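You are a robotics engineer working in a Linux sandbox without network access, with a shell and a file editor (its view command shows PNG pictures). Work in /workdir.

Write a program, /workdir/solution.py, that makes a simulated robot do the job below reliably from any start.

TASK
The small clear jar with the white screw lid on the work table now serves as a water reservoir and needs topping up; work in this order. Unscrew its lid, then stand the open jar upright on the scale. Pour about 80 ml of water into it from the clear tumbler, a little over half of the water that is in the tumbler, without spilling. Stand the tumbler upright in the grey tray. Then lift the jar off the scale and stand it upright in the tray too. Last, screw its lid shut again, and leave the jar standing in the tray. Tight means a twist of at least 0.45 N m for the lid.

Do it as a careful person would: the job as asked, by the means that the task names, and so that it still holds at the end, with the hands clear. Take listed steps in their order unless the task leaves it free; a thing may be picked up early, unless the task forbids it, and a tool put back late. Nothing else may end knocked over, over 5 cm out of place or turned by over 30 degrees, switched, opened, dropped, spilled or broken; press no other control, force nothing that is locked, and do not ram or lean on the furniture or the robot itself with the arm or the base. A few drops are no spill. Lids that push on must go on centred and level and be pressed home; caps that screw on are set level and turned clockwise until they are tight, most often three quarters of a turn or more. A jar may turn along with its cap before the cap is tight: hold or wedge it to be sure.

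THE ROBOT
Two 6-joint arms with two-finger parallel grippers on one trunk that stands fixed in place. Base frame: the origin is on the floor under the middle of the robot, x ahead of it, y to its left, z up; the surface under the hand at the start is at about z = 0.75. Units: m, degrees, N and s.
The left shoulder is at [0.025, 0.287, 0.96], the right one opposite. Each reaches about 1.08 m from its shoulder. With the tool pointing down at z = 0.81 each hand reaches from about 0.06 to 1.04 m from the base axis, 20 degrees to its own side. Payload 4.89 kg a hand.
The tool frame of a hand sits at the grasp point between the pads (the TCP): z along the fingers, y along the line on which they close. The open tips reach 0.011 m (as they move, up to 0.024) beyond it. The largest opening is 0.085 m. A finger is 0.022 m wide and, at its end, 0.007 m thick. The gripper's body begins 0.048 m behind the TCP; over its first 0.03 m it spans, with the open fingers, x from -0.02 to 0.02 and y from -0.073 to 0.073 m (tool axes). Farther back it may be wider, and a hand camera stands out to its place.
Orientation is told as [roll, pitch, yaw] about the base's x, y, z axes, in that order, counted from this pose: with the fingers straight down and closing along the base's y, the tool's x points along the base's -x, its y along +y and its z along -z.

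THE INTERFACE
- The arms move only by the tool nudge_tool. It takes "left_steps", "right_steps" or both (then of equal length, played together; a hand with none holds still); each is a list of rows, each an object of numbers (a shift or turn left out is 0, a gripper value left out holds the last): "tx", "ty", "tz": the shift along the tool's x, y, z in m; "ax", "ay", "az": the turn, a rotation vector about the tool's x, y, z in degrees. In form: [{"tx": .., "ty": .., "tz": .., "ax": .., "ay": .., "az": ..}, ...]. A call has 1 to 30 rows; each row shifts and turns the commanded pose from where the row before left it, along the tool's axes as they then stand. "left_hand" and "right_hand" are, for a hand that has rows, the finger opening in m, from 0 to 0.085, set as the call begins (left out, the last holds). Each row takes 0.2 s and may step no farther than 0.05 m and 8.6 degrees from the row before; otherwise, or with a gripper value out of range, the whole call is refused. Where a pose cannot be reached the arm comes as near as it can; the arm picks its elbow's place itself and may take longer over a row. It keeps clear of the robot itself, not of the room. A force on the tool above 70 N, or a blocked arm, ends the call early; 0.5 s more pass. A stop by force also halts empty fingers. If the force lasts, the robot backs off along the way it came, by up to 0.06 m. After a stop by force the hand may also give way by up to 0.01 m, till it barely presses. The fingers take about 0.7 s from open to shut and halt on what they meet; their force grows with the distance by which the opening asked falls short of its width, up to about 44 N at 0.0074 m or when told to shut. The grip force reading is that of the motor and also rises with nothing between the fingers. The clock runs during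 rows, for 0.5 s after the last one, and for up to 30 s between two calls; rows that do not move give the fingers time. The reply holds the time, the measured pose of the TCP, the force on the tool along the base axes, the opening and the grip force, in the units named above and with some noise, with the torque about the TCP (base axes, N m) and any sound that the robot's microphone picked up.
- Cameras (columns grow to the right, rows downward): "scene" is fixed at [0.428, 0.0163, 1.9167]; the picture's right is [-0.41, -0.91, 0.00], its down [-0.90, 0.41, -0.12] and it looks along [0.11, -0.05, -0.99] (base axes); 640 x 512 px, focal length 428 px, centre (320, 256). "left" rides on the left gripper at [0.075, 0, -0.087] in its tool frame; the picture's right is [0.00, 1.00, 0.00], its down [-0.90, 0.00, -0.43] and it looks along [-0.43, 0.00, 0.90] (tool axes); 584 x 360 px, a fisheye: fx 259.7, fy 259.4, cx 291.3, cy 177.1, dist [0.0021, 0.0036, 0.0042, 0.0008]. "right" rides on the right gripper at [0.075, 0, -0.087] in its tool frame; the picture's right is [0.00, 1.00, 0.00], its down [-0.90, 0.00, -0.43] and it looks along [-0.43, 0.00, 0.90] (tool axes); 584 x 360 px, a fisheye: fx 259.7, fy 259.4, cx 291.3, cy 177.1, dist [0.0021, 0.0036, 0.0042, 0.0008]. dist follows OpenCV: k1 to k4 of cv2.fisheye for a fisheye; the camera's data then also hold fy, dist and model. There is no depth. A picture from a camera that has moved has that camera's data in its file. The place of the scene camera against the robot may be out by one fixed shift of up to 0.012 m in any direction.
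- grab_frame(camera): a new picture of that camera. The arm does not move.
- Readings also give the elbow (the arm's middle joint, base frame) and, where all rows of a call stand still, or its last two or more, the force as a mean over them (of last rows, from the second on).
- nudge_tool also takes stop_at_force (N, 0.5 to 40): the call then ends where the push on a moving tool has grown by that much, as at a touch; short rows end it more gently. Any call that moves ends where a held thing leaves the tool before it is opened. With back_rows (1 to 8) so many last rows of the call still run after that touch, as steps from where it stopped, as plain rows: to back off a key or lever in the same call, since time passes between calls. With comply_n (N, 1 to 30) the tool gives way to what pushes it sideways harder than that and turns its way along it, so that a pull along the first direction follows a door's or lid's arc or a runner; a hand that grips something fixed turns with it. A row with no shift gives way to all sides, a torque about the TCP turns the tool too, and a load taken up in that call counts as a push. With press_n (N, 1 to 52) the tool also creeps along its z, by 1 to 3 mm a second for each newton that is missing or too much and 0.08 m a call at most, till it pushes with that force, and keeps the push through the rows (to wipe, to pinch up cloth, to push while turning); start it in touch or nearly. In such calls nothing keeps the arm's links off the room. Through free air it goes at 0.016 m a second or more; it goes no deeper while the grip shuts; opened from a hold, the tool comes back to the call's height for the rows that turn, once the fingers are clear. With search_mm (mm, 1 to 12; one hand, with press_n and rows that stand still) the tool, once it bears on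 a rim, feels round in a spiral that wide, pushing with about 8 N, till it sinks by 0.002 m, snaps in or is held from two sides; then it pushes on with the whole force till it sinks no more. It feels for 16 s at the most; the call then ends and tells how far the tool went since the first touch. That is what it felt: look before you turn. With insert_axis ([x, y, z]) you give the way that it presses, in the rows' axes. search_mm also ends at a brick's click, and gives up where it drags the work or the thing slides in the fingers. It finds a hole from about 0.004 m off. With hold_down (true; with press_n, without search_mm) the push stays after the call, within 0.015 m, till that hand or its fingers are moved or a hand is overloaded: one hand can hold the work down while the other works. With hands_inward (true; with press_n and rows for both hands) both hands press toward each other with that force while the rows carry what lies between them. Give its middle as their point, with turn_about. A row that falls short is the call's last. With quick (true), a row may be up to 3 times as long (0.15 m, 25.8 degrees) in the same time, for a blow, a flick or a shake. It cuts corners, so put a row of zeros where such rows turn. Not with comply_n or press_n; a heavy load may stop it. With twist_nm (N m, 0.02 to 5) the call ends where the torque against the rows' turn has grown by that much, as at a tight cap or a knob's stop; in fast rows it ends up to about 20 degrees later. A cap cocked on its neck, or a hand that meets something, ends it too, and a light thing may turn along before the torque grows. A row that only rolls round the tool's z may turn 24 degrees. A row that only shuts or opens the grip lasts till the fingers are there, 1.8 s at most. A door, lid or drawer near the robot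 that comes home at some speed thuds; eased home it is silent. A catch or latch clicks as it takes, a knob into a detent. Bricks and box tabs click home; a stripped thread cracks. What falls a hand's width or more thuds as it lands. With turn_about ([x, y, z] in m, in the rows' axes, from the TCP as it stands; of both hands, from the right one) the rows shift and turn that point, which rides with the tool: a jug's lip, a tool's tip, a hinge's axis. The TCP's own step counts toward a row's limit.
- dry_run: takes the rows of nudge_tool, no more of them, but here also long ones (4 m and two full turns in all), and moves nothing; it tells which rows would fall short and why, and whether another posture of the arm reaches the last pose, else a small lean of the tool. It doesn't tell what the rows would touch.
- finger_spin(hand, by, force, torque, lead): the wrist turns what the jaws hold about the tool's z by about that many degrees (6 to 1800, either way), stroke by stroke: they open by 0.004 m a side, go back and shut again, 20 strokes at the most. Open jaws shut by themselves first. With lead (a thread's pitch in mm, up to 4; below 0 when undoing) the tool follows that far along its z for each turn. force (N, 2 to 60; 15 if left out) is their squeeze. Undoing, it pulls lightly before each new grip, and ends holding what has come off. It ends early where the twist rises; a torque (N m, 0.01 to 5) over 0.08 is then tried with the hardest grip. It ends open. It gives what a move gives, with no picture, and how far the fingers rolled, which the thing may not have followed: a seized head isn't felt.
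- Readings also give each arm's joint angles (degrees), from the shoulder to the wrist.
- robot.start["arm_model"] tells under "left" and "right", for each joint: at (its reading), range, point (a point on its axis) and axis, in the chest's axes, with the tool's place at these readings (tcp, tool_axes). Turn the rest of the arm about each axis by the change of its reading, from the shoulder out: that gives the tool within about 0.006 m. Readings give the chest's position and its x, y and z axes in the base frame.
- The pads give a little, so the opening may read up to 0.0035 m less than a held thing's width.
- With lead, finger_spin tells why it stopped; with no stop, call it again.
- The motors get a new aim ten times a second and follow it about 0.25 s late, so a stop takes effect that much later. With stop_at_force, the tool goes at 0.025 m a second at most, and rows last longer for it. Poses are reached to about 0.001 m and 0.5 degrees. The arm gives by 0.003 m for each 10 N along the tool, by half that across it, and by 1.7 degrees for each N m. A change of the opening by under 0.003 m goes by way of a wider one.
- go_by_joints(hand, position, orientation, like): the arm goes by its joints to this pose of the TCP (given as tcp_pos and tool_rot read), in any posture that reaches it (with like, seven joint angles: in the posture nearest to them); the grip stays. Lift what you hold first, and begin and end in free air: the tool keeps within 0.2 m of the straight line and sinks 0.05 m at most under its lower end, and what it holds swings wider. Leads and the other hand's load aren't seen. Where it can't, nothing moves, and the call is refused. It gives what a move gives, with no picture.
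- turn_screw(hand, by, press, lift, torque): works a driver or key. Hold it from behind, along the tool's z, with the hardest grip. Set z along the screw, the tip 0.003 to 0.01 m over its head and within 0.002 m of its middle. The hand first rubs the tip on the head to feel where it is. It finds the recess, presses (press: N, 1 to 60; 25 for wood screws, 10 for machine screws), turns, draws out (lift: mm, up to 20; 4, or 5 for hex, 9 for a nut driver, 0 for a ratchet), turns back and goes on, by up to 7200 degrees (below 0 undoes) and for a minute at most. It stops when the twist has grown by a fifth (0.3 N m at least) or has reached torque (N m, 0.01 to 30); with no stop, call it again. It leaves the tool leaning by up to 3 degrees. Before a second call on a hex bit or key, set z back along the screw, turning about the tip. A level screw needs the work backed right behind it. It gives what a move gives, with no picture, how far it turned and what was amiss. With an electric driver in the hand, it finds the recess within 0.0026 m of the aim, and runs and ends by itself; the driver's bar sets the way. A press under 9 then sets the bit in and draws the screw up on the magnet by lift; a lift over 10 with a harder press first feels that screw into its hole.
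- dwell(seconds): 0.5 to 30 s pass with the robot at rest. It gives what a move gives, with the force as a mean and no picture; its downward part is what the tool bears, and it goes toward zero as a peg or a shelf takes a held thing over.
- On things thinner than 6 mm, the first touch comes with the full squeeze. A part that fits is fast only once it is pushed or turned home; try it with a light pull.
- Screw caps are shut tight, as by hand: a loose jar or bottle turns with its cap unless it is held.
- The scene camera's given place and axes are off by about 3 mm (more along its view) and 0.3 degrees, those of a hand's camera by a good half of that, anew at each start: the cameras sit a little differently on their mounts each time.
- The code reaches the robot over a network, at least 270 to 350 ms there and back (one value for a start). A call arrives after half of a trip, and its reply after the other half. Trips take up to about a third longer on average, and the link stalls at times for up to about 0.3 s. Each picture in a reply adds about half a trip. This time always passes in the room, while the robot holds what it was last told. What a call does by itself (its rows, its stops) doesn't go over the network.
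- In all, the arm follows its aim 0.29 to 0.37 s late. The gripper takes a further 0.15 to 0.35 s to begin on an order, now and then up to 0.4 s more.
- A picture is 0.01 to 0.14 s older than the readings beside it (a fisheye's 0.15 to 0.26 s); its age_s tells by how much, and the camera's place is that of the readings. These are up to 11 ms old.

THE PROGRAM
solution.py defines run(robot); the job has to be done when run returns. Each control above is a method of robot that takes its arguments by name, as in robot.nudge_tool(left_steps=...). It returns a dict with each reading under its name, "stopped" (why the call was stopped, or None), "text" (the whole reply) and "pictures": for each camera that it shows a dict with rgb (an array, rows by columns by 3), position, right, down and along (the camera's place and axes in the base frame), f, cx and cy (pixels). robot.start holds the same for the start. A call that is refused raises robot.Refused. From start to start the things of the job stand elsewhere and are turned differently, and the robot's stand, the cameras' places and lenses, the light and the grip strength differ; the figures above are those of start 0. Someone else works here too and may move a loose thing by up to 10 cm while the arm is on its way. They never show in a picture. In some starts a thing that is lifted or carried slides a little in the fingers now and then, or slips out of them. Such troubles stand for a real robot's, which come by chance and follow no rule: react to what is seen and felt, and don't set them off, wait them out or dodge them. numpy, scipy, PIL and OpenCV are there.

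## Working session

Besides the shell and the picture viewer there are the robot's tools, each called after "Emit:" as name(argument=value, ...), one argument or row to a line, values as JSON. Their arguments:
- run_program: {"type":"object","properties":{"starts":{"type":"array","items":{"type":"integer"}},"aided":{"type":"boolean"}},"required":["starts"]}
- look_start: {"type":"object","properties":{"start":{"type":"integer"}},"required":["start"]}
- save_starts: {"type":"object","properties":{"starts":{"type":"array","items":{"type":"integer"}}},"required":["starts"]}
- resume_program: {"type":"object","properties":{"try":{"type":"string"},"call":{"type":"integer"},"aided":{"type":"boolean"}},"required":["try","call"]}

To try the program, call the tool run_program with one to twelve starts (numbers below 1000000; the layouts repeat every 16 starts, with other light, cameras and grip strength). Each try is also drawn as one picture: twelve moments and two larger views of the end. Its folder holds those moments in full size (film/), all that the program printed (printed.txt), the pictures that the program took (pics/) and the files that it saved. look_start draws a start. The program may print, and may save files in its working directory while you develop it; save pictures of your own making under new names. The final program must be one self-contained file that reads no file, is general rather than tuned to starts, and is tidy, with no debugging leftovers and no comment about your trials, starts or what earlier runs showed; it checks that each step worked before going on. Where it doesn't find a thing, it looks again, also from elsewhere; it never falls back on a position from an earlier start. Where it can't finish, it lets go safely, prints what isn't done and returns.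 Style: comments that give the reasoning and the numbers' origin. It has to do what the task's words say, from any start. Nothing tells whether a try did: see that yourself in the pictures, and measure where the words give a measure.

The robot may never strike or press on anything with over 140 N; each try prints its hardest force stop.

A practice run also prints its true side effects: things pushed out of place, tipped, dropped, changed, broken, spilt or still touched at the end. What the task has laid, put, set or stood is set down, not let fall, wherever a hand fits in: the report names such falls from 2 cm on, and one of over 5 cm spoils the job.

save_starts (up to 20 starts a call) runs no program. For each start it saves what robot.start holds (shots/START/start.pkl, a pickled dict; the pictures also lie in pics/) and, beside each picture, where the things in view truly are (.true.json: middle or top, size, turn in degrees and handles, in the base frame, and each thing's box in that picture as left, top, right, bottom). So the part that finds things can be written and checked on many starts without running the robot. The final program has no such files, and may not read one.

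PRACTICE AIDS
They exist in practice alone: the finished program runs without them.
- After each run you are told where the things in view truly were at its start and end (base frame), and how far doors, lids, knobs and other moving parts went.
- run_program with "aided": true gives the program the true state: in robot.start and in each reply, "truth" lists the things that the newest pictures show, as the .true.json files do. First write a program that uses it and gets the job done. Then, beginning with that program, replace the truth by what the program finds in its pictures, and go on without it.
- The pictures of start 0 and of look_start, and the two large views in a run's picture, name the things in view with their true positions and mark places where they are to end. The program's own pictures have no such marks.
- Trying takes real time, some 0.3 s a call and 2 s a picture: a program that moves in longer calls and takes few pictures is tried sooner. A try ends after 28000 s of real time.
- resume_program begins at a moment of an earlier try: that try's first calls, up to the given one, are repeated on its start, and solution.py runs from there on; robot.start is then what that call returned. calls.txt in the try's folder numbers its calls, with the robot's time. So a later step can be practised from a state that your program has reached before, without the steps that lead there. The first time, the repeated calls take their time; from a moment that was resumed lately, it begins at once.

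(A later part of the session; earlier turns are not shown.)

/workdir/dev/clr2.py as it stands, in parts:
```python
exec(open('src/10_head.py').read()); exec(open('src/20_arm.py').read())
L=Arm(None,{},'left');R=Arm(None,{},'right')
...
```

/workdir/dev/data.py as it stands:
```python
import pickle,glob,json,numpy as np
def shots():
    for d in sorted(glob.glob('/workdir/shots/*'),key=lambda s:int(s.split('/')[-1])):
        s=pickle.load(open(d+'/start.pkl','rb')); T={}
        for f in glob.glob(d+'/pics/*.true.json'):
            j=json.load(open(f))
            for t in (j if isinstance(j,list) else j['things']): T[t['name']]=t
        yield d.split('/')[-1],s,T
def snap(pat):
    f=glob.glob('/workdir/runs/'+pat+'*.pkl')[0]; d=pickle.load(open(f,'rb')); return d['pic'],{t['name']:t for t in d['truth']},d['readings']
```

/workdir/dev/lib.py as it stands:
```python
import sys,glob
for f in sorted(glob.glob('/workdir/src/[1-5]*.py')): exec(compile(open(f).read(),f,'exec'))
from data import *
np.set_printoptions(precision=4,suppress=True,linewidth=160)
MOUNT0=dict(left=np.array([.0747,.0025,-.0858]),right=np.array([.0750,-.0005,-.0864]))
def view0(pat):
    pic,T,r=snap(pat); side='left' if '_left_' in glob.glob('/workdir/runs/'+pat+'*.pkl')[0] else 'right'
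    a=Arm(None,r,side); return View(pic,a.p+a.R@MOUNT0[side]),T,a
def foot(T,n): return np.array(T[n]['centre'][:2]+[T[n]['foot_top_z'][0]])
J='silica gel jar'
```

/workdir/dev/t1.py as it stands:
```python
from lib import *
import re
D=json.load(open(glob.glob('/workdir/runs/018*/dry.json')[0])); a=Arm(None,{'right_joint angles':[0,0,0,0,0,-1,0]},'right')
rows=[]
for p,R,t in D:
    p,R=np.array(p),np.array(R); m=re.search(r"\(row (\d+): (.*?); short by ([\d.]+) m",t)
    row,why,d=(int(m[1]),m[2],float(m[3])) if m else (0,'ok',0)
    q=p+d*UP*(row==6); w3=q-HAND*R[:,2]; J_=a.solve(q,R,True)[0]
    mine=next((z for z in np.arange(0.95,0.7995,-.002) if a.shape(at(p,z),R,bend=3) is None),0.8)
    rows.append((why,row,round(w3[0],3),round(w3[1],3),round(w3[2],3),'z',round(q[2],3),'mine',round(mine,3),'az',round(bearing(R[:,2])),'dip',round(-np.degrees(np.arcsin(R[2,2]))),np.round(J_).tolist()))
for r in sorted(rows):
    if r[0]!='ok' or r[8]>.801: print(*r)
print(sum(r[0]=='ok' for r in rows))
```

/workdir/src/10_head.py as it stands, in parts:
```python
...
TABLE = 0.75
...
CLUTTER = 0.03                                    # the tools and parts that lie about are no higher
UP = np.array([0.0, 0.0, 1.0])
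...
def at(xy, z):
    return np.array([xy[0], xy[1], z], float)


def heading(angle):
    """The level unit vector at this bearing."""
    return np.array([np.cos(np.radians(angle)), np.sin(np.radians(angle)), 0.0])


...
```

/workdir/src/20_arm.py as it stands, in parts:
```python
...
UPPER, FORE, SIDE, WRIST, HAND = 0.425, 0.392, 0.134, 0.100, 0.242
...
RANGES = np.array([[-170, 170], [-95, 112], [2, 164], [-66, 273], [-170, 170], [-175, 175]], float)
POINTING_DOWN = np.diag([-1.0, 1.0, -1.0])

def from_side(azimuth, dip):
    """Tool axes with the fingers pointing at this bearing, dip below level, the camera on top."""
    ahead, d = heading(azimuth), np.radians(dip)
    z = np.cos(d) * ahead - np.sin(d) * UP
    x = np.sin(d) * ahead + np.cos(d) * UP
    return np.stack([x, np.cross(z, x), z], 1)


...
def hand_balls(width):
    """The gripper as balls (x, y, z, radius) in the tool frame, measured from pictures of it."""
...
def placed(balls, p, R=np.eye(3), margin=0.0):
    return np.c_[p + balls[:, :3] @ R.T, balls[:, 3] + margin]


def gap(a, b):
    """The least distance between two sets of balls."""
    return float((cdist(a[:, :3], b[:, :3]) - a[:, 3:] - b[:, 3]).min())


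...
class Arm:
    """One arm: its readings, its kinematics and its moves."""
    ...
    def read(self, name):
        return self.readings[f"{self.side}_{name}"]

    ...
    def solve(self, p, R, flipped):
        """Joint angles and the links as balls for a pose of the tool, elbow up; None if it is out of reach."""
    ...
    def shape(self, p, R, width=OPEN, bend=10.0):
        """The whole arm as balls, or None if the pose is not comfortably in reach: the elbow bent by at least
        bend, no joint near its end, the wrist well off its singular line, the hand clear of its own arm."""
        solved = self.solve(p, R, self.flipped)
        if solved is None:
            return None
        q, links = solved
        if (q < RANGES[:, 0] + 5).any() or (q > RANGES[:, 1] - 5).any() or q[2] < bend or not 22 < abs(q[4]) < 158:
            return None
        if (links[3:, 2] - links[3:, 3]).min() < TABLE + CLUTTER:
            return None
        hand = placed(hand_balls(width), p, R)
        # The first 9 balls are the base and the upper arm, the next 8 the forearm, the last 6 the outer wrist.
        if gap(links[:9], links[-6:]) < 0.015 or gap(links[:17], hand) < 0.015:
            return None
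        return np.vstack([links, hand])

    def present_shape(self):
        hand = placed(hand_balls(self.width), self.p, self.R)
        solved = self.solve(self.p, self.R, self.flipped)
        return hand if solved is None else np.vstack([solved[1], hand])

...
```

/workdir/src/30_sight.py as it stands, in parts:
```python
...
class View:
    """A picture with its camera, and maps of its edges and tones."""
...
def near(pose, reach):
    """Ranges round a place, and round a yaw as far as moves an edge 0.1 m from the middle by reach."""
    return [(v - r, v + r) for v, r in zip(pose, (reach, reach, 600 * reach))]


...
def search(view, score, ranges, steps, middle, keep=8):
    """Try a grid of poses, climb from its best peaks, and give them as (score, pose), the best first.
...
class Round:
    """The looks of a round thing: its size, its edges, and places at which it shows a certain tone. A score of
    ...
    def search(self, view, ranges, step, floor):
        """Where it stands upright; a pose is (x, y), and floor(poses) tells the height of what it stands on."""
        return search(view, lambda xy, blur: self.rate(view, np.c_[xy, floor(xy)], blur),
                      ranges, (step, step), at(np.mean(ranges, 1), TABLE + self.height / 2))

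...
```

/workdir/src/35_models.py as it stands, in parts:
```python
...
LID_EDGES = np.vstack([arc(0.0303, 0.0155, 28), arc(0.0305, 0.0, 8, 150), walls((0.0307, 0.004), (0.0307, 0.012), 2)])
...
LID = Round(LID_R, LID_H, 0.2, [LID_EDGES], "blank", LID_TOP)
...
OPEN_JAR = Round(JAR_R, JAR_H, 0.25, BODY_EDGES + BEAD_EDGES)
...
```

```bash
cd /workdir && python - <<'E'
def sub(f,a,b):
    s=open(f).read(); assert s.count(a)==1,(f,a,s.count(a)); open(f,'w').write(s.replace(a,b))
sub('src/20_arm.py',"""POINTING_DOWN =""","""TRUNK_FRONT, TRUNK_TOP = 0.18, 0.805              # the plate that bears the arms, as far as dry_run keeps off it
POINTING_DOWN =""")
sub('src/20_arm.py',"""        if (links[3:, 2] - links[3:, 3]).min() < TABLE + CLUTTER:
            return None
        hand = placed(hand_balls(width), p, R)
        # The first 9 balls are the base and the upper arm, the next 8 the forearm, the last 6 the outer wrist.
        if gap(links[:9], links[-6:]) < 0.015 or gap(links[:17], hand) < 0.015:
            return None
""","""        # The first 9 balls are the base and the upper arm, the next 8 the forearm, the last 6 the outer wrist.
        hand, (x, _, z, radius) = placed(hand_balls(width), p, R), links[-6:].T
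        over_trunk = np.hypot(np.maximum(x - TRUNK_FRONT, 0), np.maximum(z - TRUNK_TOP, 0)) - radius
        if over_trunk.min() < 0.005 or x.min() < 0.07 or (links[3:, 2] - links[3:, 3]).min() < TABLE + CLUTTER:
            return None
        # The straighter the wrist's first joint, the sooner its housing meets the upper arm as the elbow folds.
        if q[2] > 143.5 + max(q[3], 0) / 7 or gap(links[:9], links[-6:]) < 0.015 or gap(links[:17], hand) < 0.015:
            return None
""")
E
cd dev; cat > t2.py <<'E'
exec(open('t1.py').read().split('rows=[]')[0])
for p,R,t in D:
    p,R=np.array(p),np.array(R); m=re.search(r"\(row (\d+): (.*?); short by ([\d.]+) m",t)
    row,why,d=(int(m[1]),m[2],float(m[3])) if m else (0,'ok',0)
    if row==6:
        q=p+(d-.002)*UP
        if a.shape(q,R,bend=3) is not None: print('missed',np.round(q-HAND*R[:,2],3),np.round(a.solve(q,R,True)[0]))
    elif row: print('top',a.shape(at(p,.95),R) is None,np.round(a.solve(at(p,.95),R,True)[0]))
def window(side,f,dip,h,short,pts):
    a=Arm(None,{side+'_joint angles':[0,0,0,0,0,-1,0]},side); ok=[]
    for az in range(-120,122,3):
        R=from_side(az,dip); hd=heading(az); p=at(f,TABLE+h)-short*hd
        if all(a.shape(p-b*hd+u*UP,R) is not None for b,u in pts): ok.append(az)
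    return ok
pts=[(0,0),(.07,.015),(.07,.09),(0,.04)]
for side,h,short,dips,ys in(('right',.078,.006,(1,7,16,30),np.arange(-.53,.16,.04)),('left',.052,.003,(16,22,30),np.arange(-.12,.4,.04))):
  for dip in dips:
    print(side,dip); xs=np.arange(.345,.54,.025); print('      ',' '.join('%9.3f'%x for x in xs))
    for y in ys:
        w=[window(side,(x,y),dip,h,short,pts) for x in xs]; print('%6.2f'%y,' '.join('%4d,%4d'%(v[0],v[-1]) if v else '    -    ' for v in w))
E
python t2.py
```

```text
top True [ -13.  -11.  157.   54. -113.    0.]
top True [-61. -18. 149.  12. -34. -25.]
top True [ -2. -12. 157.  54. -45.  -1.]
top True [  -8.  -10.  156.   55. -115.    0.]
right 1
           0.345     0.370     0.395     0.420     0.445     0.470     0.495     0.520
 -0.53     -         -         -         -      -51, -51  -51, -48  -51, -45  -51, -39
 -0.49     -         -         -         -         -      -45, -45  -45, -39  -48, -36
 -0.45     -         -         -         -         -      -39, -39  -42, -36  -42, -33
 -0.41     -         -         -         -         -         -      -36, -30  -36, -27
 -0.37     -         -         -         -         -         -      -30, -30  -33, -21
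 -0.33     -         -         -         -         -         -         -      -27, -21
 -0.29     -         -         -         -         -         -         -      -24, -21
 -0.25     -         -         -         -         -         -         -         -    
 -0.21     -         -         -         -         -         -         -         -    
 -0.17     -         -         -         -         -         -         -         -    
 -0.13     -         -         -         -         -         -         -       21,  48
 -0.09     -         -         -         -         -       51,  51   30,  51   21,  54
 -0.05     -         -         -         -       54,  57   39,  57   30,  57   21,  60
 -0.01     -         -       63,  63   51,  63   45,  63   39,  63   30,  63   21,  63
  0.03   69,  72   63,  69   57,  69   51,  69   45,  69   39,  69   30,  69   21,  69
  0.07   66,  78   63,  78   57,  75   51,  75   45,  75   39,  75   30,  75   21,  75
  0.11   66,  84   63,  81   57,  81   51,  81   45,  81   39,  78   30,  78   21,  78
  0.15   66,  87   63,  87   57,  87   51,  84   45,  84   39,  84   30,  81   21,  81
right 7
           0.345     0.370     0.395     0.420     0.445     0.470     0.495     0.520
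 -0.53     -         -         -         -      -51, -51  -51, -48  -51, -42  -51, -39
 -0.49     -         -         -         -      -45, -45  -45, -42  -45, -39  -45, -36
 -0.45     -         -         -         -      -39, -39  -39, -39  -39, -33  -39, -30
 -0.41     -         -         -         -         -      -33, -33  -33, -30  -36, -27
 -0.37     -         -         -         -      -27, -27  -27, -27  -30, -24  -30, -21
 -0.33     -         -         -         -      -21, -21  -21, -21  -24, -18  -24, -15
 -0.29     -         -         -         -      -15, -15  -18, -12  -18, -12  -21,  -9
 -0.25     -         -         -       -9,  -9  -12,  -9  -12,  -6  -15,  -3  -18,   0
 -0.21     -         -         -       -3,  -3   -6,   0   -9,   0  -12,   3  -12,   6
 -0.17     -         -         -        0,   6   -3,   6   -6,   9   -6,  12   -9,  42
 -0.13     -         -         -        3,  12    0,  15   -3,  18   -3,  45   -6,  48
 -0.09     -         -       15,  18    6,  21    3,  24    0,  51    0,  54   -3,  54
 -0.05     -       27,  27   15,  27    9,  30    6,  57    3,  60    0,  60    0,  60
 -0.01     -       27,  36   15,  63    9,  63    9,  66    6,  66    3,  66    3,  66
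  0.03   39,  72   27,  72   15,  72   12,  72    9,  72    9,  69    6,  69    3,  69
  0.07   39,  78   27,  78   15,  78   15,  75   12,  75    9,  75    9,  75    6,  75
  0.11   39,  84   27,  84   18,  81   15,  81   12,  81   12,  81    9,  78    9,  78
  0.15   39,  90   27,  87   18,  87   18,  87   15,  84   12,  84   12,  84    9,  84
right 16
           0.345     0.370     0.395     0.420     0.445     0.470     0.495     0.520
 -0.53     -         -         -         -      -51, -48  -51, -45  -48, -42  -48, -36
 -0.49     -         -         -         -      -45, -45  -45, -42  -45, -39  -45, -33
 -0.45     -         -         -         -      -39, -39  -39, -36  -39, -33  -39, -30
 -0.41     -         -         -         -      -33, -33  -33, -30  -33, -27  -33, -24
 -0.37     -         -         -         -      -27, -27  -27, -24  -27, -21  -30, -18
 -0.33     -         -         -         -      -21, -21  -21, -18  -24, -15  -24, -12
 -0.29     -         -         -         -      -15, -15  -18, -12  -18,  -9  -21,  -6
 -0.25     -         -         -       -9,  -9  -12,  -6  -12,  -6  -15,  -3  -15,   0
 -0.21     -         -         -       -3,   0   -6,   0   -9,   3   -9,   6  -12,  39
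 -0.17     -         -         -        0,   6   -3,   9   -6,   9   -6,  45   -9,  45
 -0.13     -         -        9,  12    3,  15    0,  15    0,  48   -3,  51   -6,  54
 -0.09     -         -        9,  21    6,  24    3,  54    3,  57    0,  57   -3,  60
 -0.05     -       24,  30   12,  60    9,  63    6,  63    3,  63    3,  63    0,  66
 -0.01   33,  69   24,  69   12,  69   12,  69    9,  69    6,  69    6,  69    3,  69
  0.03   33,  78   24,  75   15,  75   12,  75   12,  75    9,  75    6,  75    6,  75
  0.07   33,  84   24,  84   18,  81   15,  81   12,  81   12,  81    9,  81    6,  81
  0.11   33,  90   24,  87   18,  87   18,  87   15,  87   12,  84   12,  84    9,  84
  0.15   33,  93   24,  93   21,  93   18,  90   15,  90   15,  90   12,  90   12,  87
right 30
           0.345     0.370     0.395     0.420     0.445     0.470     0.495     0.520
 -0.53  -99, -90  -99, -90  -96,  24  -93,  24  -90, 108  -54, 111  -54, 114  -54, 117
 -0.49  -93, -81  -93, -81  -90, -81  -90,  30  -84, 114  -81, 117  -48, 120  -48, 120
 -0.45  -84, -72  -84, -75  -84, -75  -84,  36  -81,  39  -78, 120  -42, 120  -42, 120
 -0.41  -78, -66  -78, -66  -78, -69  -78,  42  -75,  45  -72, 120  -36, 120  -39, 120
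 -0.37  -69, -57  -69, -60  -69, -60  -72,  48  -69,  51  -66,  51  -33, 120  -33, 120
 -0.33  -60, -51  -63, -54  -63, -54  -63,  57  -60,  57  -60,  57  -27,  60  -27, 120
 -0.29  -54, -45  -57, -48  -57,  63  -57,  63  -54,  63  -21,  63  -21,  63  -24,  66
 -0.25  -48, -39  -51, -42  -51,  69  -48,  69  -15,  69  -15,  69  -18,  69  -18,  69
 -0.21 -120,  78  -42,  75  -42,  75  -42,  75   -9,  75  -12,  75  -15,  75  -15,  75
 -0.17 -120,  84  -36,  84  -36,  81   -3,  81   -6,  81   -9,  81   -9,  81  -12,  78
 -0.13  -27,  90  -30,  90    3,  87    0,  87   -3,  87   -3,  84   -6,  84   -9,  84
 -0.09   75,  96    9,  93    6,  93    3,  93    0,  90    0,  90   -3,  90   -6,  87
 -0.05   27, 102   12,  99    9,  99    6,  96    3,  96    0,  93    0,  93   -3,  90
 -0.01   27, 105   12, 102    9, 102    9,  99    6,  99    3,  96    3,  96    0,  93
  0.03   27, 108   15, 108   12, 105    9, 102    9, 102    6,  99    3,  99    3,  96
  0.07   27, 111   18, 111   15, 108   12, 105    9, 105    9, 102    6, 102    3,  99
  0.11   27, 114   18, 111   15, 111   15, 108   12, 108    9, 105    9, 102    6, 102
  0.15   27, 117   18, 114   18, 111   15, 111   12, 108   12, 108    9, 105    9, 102
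left 16
           0.345     0.370     0.395     0.420     0.445     0.470     0.495     0.520
 -0.12  -90, -33  -90, -24  -90, -18  -87, -18  -87, -15  -87, -12  -87, -12  -87,  -9
 -0.08  -84, -33  -84, -24  -84, -18  -84, -15  -84, -12  -81, -12  -81,  -9  -81,  -6
 -0.04  -78, -33  -78, -24  -78, -15  -78, -12  -78, -12  -78,  -9  -78,  -6  -78,  -6
  0.00  -72, -33  -72, -24  -72, -15  -72, -12  -72,  -9  -72,  -6  -72,  -6  -72,  -3
  0.04  -33, -33  -33, -24  -63, -12  -66,  -9  -66,  -6  -66,  -6  -66,  -3  -66,   0
  0.08     -      -24, -24  -24,  -9  -57,  -6  -57,  -3  -60,  -3  -60,   0  -60,   3
  0.12     -         -      -15,  -6  -18,  -3  -18,   0  -51,   0  -54,   3  -54,   6
  0.16     -         -       -9,  -3   -9,   0   -9,   3  -12,   3  -45,   6  -48,   9
  0.20     -         -        0,   0    0,   3   -3,   6   -6,   9   -9,   9  -42,  12
  0.24     -         -        6,   6    6,   6    6,   9    3,  12    0,  15   -3,  15
  0.28     -         -         -         -       12,  15    9,  15    6,  18    3,  21
  0.32     -         -         -         -       18,  18   18,  21   15,  24    9,  24
  0.36     -         -         -         -         -       24,  27   21,  27   15,  30
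left 22
           0.345     0.370     0.395     0.420     0.445     0.470     0.495     0.520
 -0.12 -114, -30 -114, -21 -111, -18 -108, -15 -108, -15 -105, -12 -105, -12 -102,  -9
 -0.08 -111, -30 -111, -21 -108, -18 -108, -15 -105, -12 -105, -12 -102,  -9 -102,  -6
 -0.04 -108, -30 -108, -21 -105, -15 -105, -12 -102, -12 -102,  -9  -99,  -6  -99,  -6
  0.00 -105, -30 -105, -21 -102, -12  -99, -12  -99,  -9  -99,  -6  -96,  -6  -96,  -3
  0.04 -102, -30  -99, -21  -99, -12  -96,  -9  -96,  -6  -93,  -3  -93,  -3  -93,   0
  0.08  -96, -75  -96, -21  -93,  -9  -93,  -6  -90,  -3  -90,   0  -90,   0  -87,   3
  0.12  -81, -81  -87, -72  -90,  -6  -87,  -3  -87,   0  -87,   3  -84,   3  -84,   6
  0.16     -         -      -78,  -3  -81,   0  -81,   3  -81,   6  -81,   6  -81,   9
  0.20     -         -        0,   3  -69,   3  -75,   6  -75,   9  -75,   9  -75,  12
  0.24     -         -        6,   6    6,   9  -63,  12  -72,  12  -69,  15  -69,  15
  0.28     -         -         -       12,  12   12,  15  -60,  18  -66,  18  -66,  21
  0.32     -         -         -         -       18,  21  -51,  21  -60,  24  -60,  24
  0.36     -         -         -         -       24,  27  -42,  27  -51,  27  -54,  30
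left 30
           0.345     0.370     0.395     0.420     0.445     0.470     0.495     0.520
 -0.12 -117, -24 -114, -18 -114, -15 -111, -15 -108, -12 -108,  -9 -105,  -9 -102,  -6
 -0.08 -114, -24 -114, -18 -111, -15 -108, -12 -108,  -9 -105,  -9 -102,  -6 -102,  -6
 -0.04 -111, -24 -111, -15 -108, -12 -105, -12 -105,  -9 -102,  -6 -102,  -6  -99,  -3
  0.00 -108, -24 -108, -12 -105, -12 -102,  -9 -102,  -6  -99,  -3  -99,  -3  -96,   0
  0.04 -105, -24 -105, -12 -102,  -9  -99,  -6  -99,  -3  -96,  -3  -96,   0  -93,   3
  0.08 -102,  24  -99,  -9  -99,  -6  -96,  -3  -96,   0  -93,   0  -93,   3  -90,   6
  0.12  -96,  30  -96,  33  -93,  33  -93,   0  -90,   3  -90,   3  -87,   6  -87,   9
  0.16  -93,  39  -90,  39  -90,  39  -87,  39  -87,   6  -84,   6  -84,   9  -84,  12
  0.20  -87,  45  -84,  45  -84,  48  -81,  45  -81,  45  -81,  12  -81,  12  -78,  15
  0.24  -81,  51  -78,  51  -78,  54  -78,  54  -75,  51  -75,  51  -75,  18  -75,  18
  0.28   42,  57  -72,  57  -72,  60  -72,  60  -69,  60  -69,  57  -69,  57  -69,  24
  0.32   48,  63  -66,  63  -66,  66  -66,  66  -63,  66  -63,  63  -63,  60  -63,  27
  0.36   57,  72   57,  72  -60,  72  -57,  72  -57,  72  -60,  69  -60,  66 -120,  33
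```

```bash
cd /workdir/dev; cat >> lib.py <<'E'
def rv(run,n):
    f=glob.glob('/workdir/runs/%s/%03d_*_.pkl'%(run,n))[0]; d=pickle.load(open(f,'rb')); c=f.split('_')[-2]; T={t['name']:t for t in d['truth']}
    if c=='scene': return View(d['pic']),T,None
    a=Arm(None,d['readings'],c); return View(d['pic'],a.p+a.R@d['mount'][c=='right']),T,a
def show(ims,out='a',cols=2,k=1.5):
    ims=[np.ascontiguousarray(i[...,::-1]) for i in ims]; ims+=[0*ims[0]]*(-len(ims)%cols)
    cv2.imwrite('/workdir/dev/%s.png'%out,cv2.resize(np.vstack([np.hstack(ims[i:i+cols]) for i in range(0,len(ims),cols)]),None,fx=k,fy=k,interpolation=cv2.INTER_CUBIC))
E
python - <<'E'
from lib import *
R='012_start13'; ims=[]
for n in (92,94):
    v,T,a=rv(R,n); f=foot(T,'lid'); ims.append(v.picture['rgb']); ims.append(np.uint8(np.dstack([255*v.maps['blank']]*3)))
    print(n,f,LID.search(v,near(f[:2],.008),.002,lambda xy:0*xy[:,0]+.75)[0], Round(1,1,1,[LID_EDGES]).search(v,near(f[:2],.008),.002,lambda xy:0*xy[:,0]+.75)[0])
for n in (57,58,61):
    v,T,a=rv(R,n); f=foot(T,J); print(n,f,OPEN_JAR.search(v,near(f[:2],.008),.002,lambda xy:0*xy[:,0]+.768)[0])
    if n==58: ims.append(v.picture['rgb'])
for n in (14,40,80,83,88,97,102,140):
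    v,T,a=rv(R,n); top=foot(T,J)+.112*UP; print(n,search(v,partial(LID.rate,v),near(top[:2],.012)+[(top[2]-.009,top[2]+.009)],(.0015,)*3,top)[0])
ims.append(v.picture['rgb'])
show(ims)
E
```

```text
92 [0.481 0.2   0.75 ] (0.21800413087172127, array([0.4793, 0.1978])) (0.3158860745441537, array([0.4793, 0.1978]))
94 [0.481 0.2   0.75 ] (0.20291824169258937, array([0.4797, 0.1984])) (0.2766138949208033, array([0.4796, 0.1984]))
57 [0.774 0.007 0.768] (0.4443081500406586, array([0.775 , 0.0081]))
58 [0.774 0.007 0.768] (0.3330969931254824, array([0.7753, 0.0083]))
61 [0.774 0.007 0.768] (0.41407370340617833, array([0.7747, 0.0074]))
14 (0.4340684559816618, array([ 0.5012, -0.2073,  0.8557]))
40 (0.12477815793227069, array([0.7902, 0.0097, 0.9092]))
80 (0.06710176362894568, array([0.7695, 0.0021, 0.8635]))
83 (0.12936619236213265, array([0.9753, 0.0059, 0.9087]))
88 (0.1332083310772243, array([ 0.97  , -0.0075,  0.8781]))
97 (0.12921897292047224, array([ 0.9699, -0.0078,  0.8783]))
102 (0.020629971281999584, array([ 0.973 , -0.0055,  0.8714]))
140 (0.46755096207400154, array([ 0.9694, -0.0107,  0.8607]))
```

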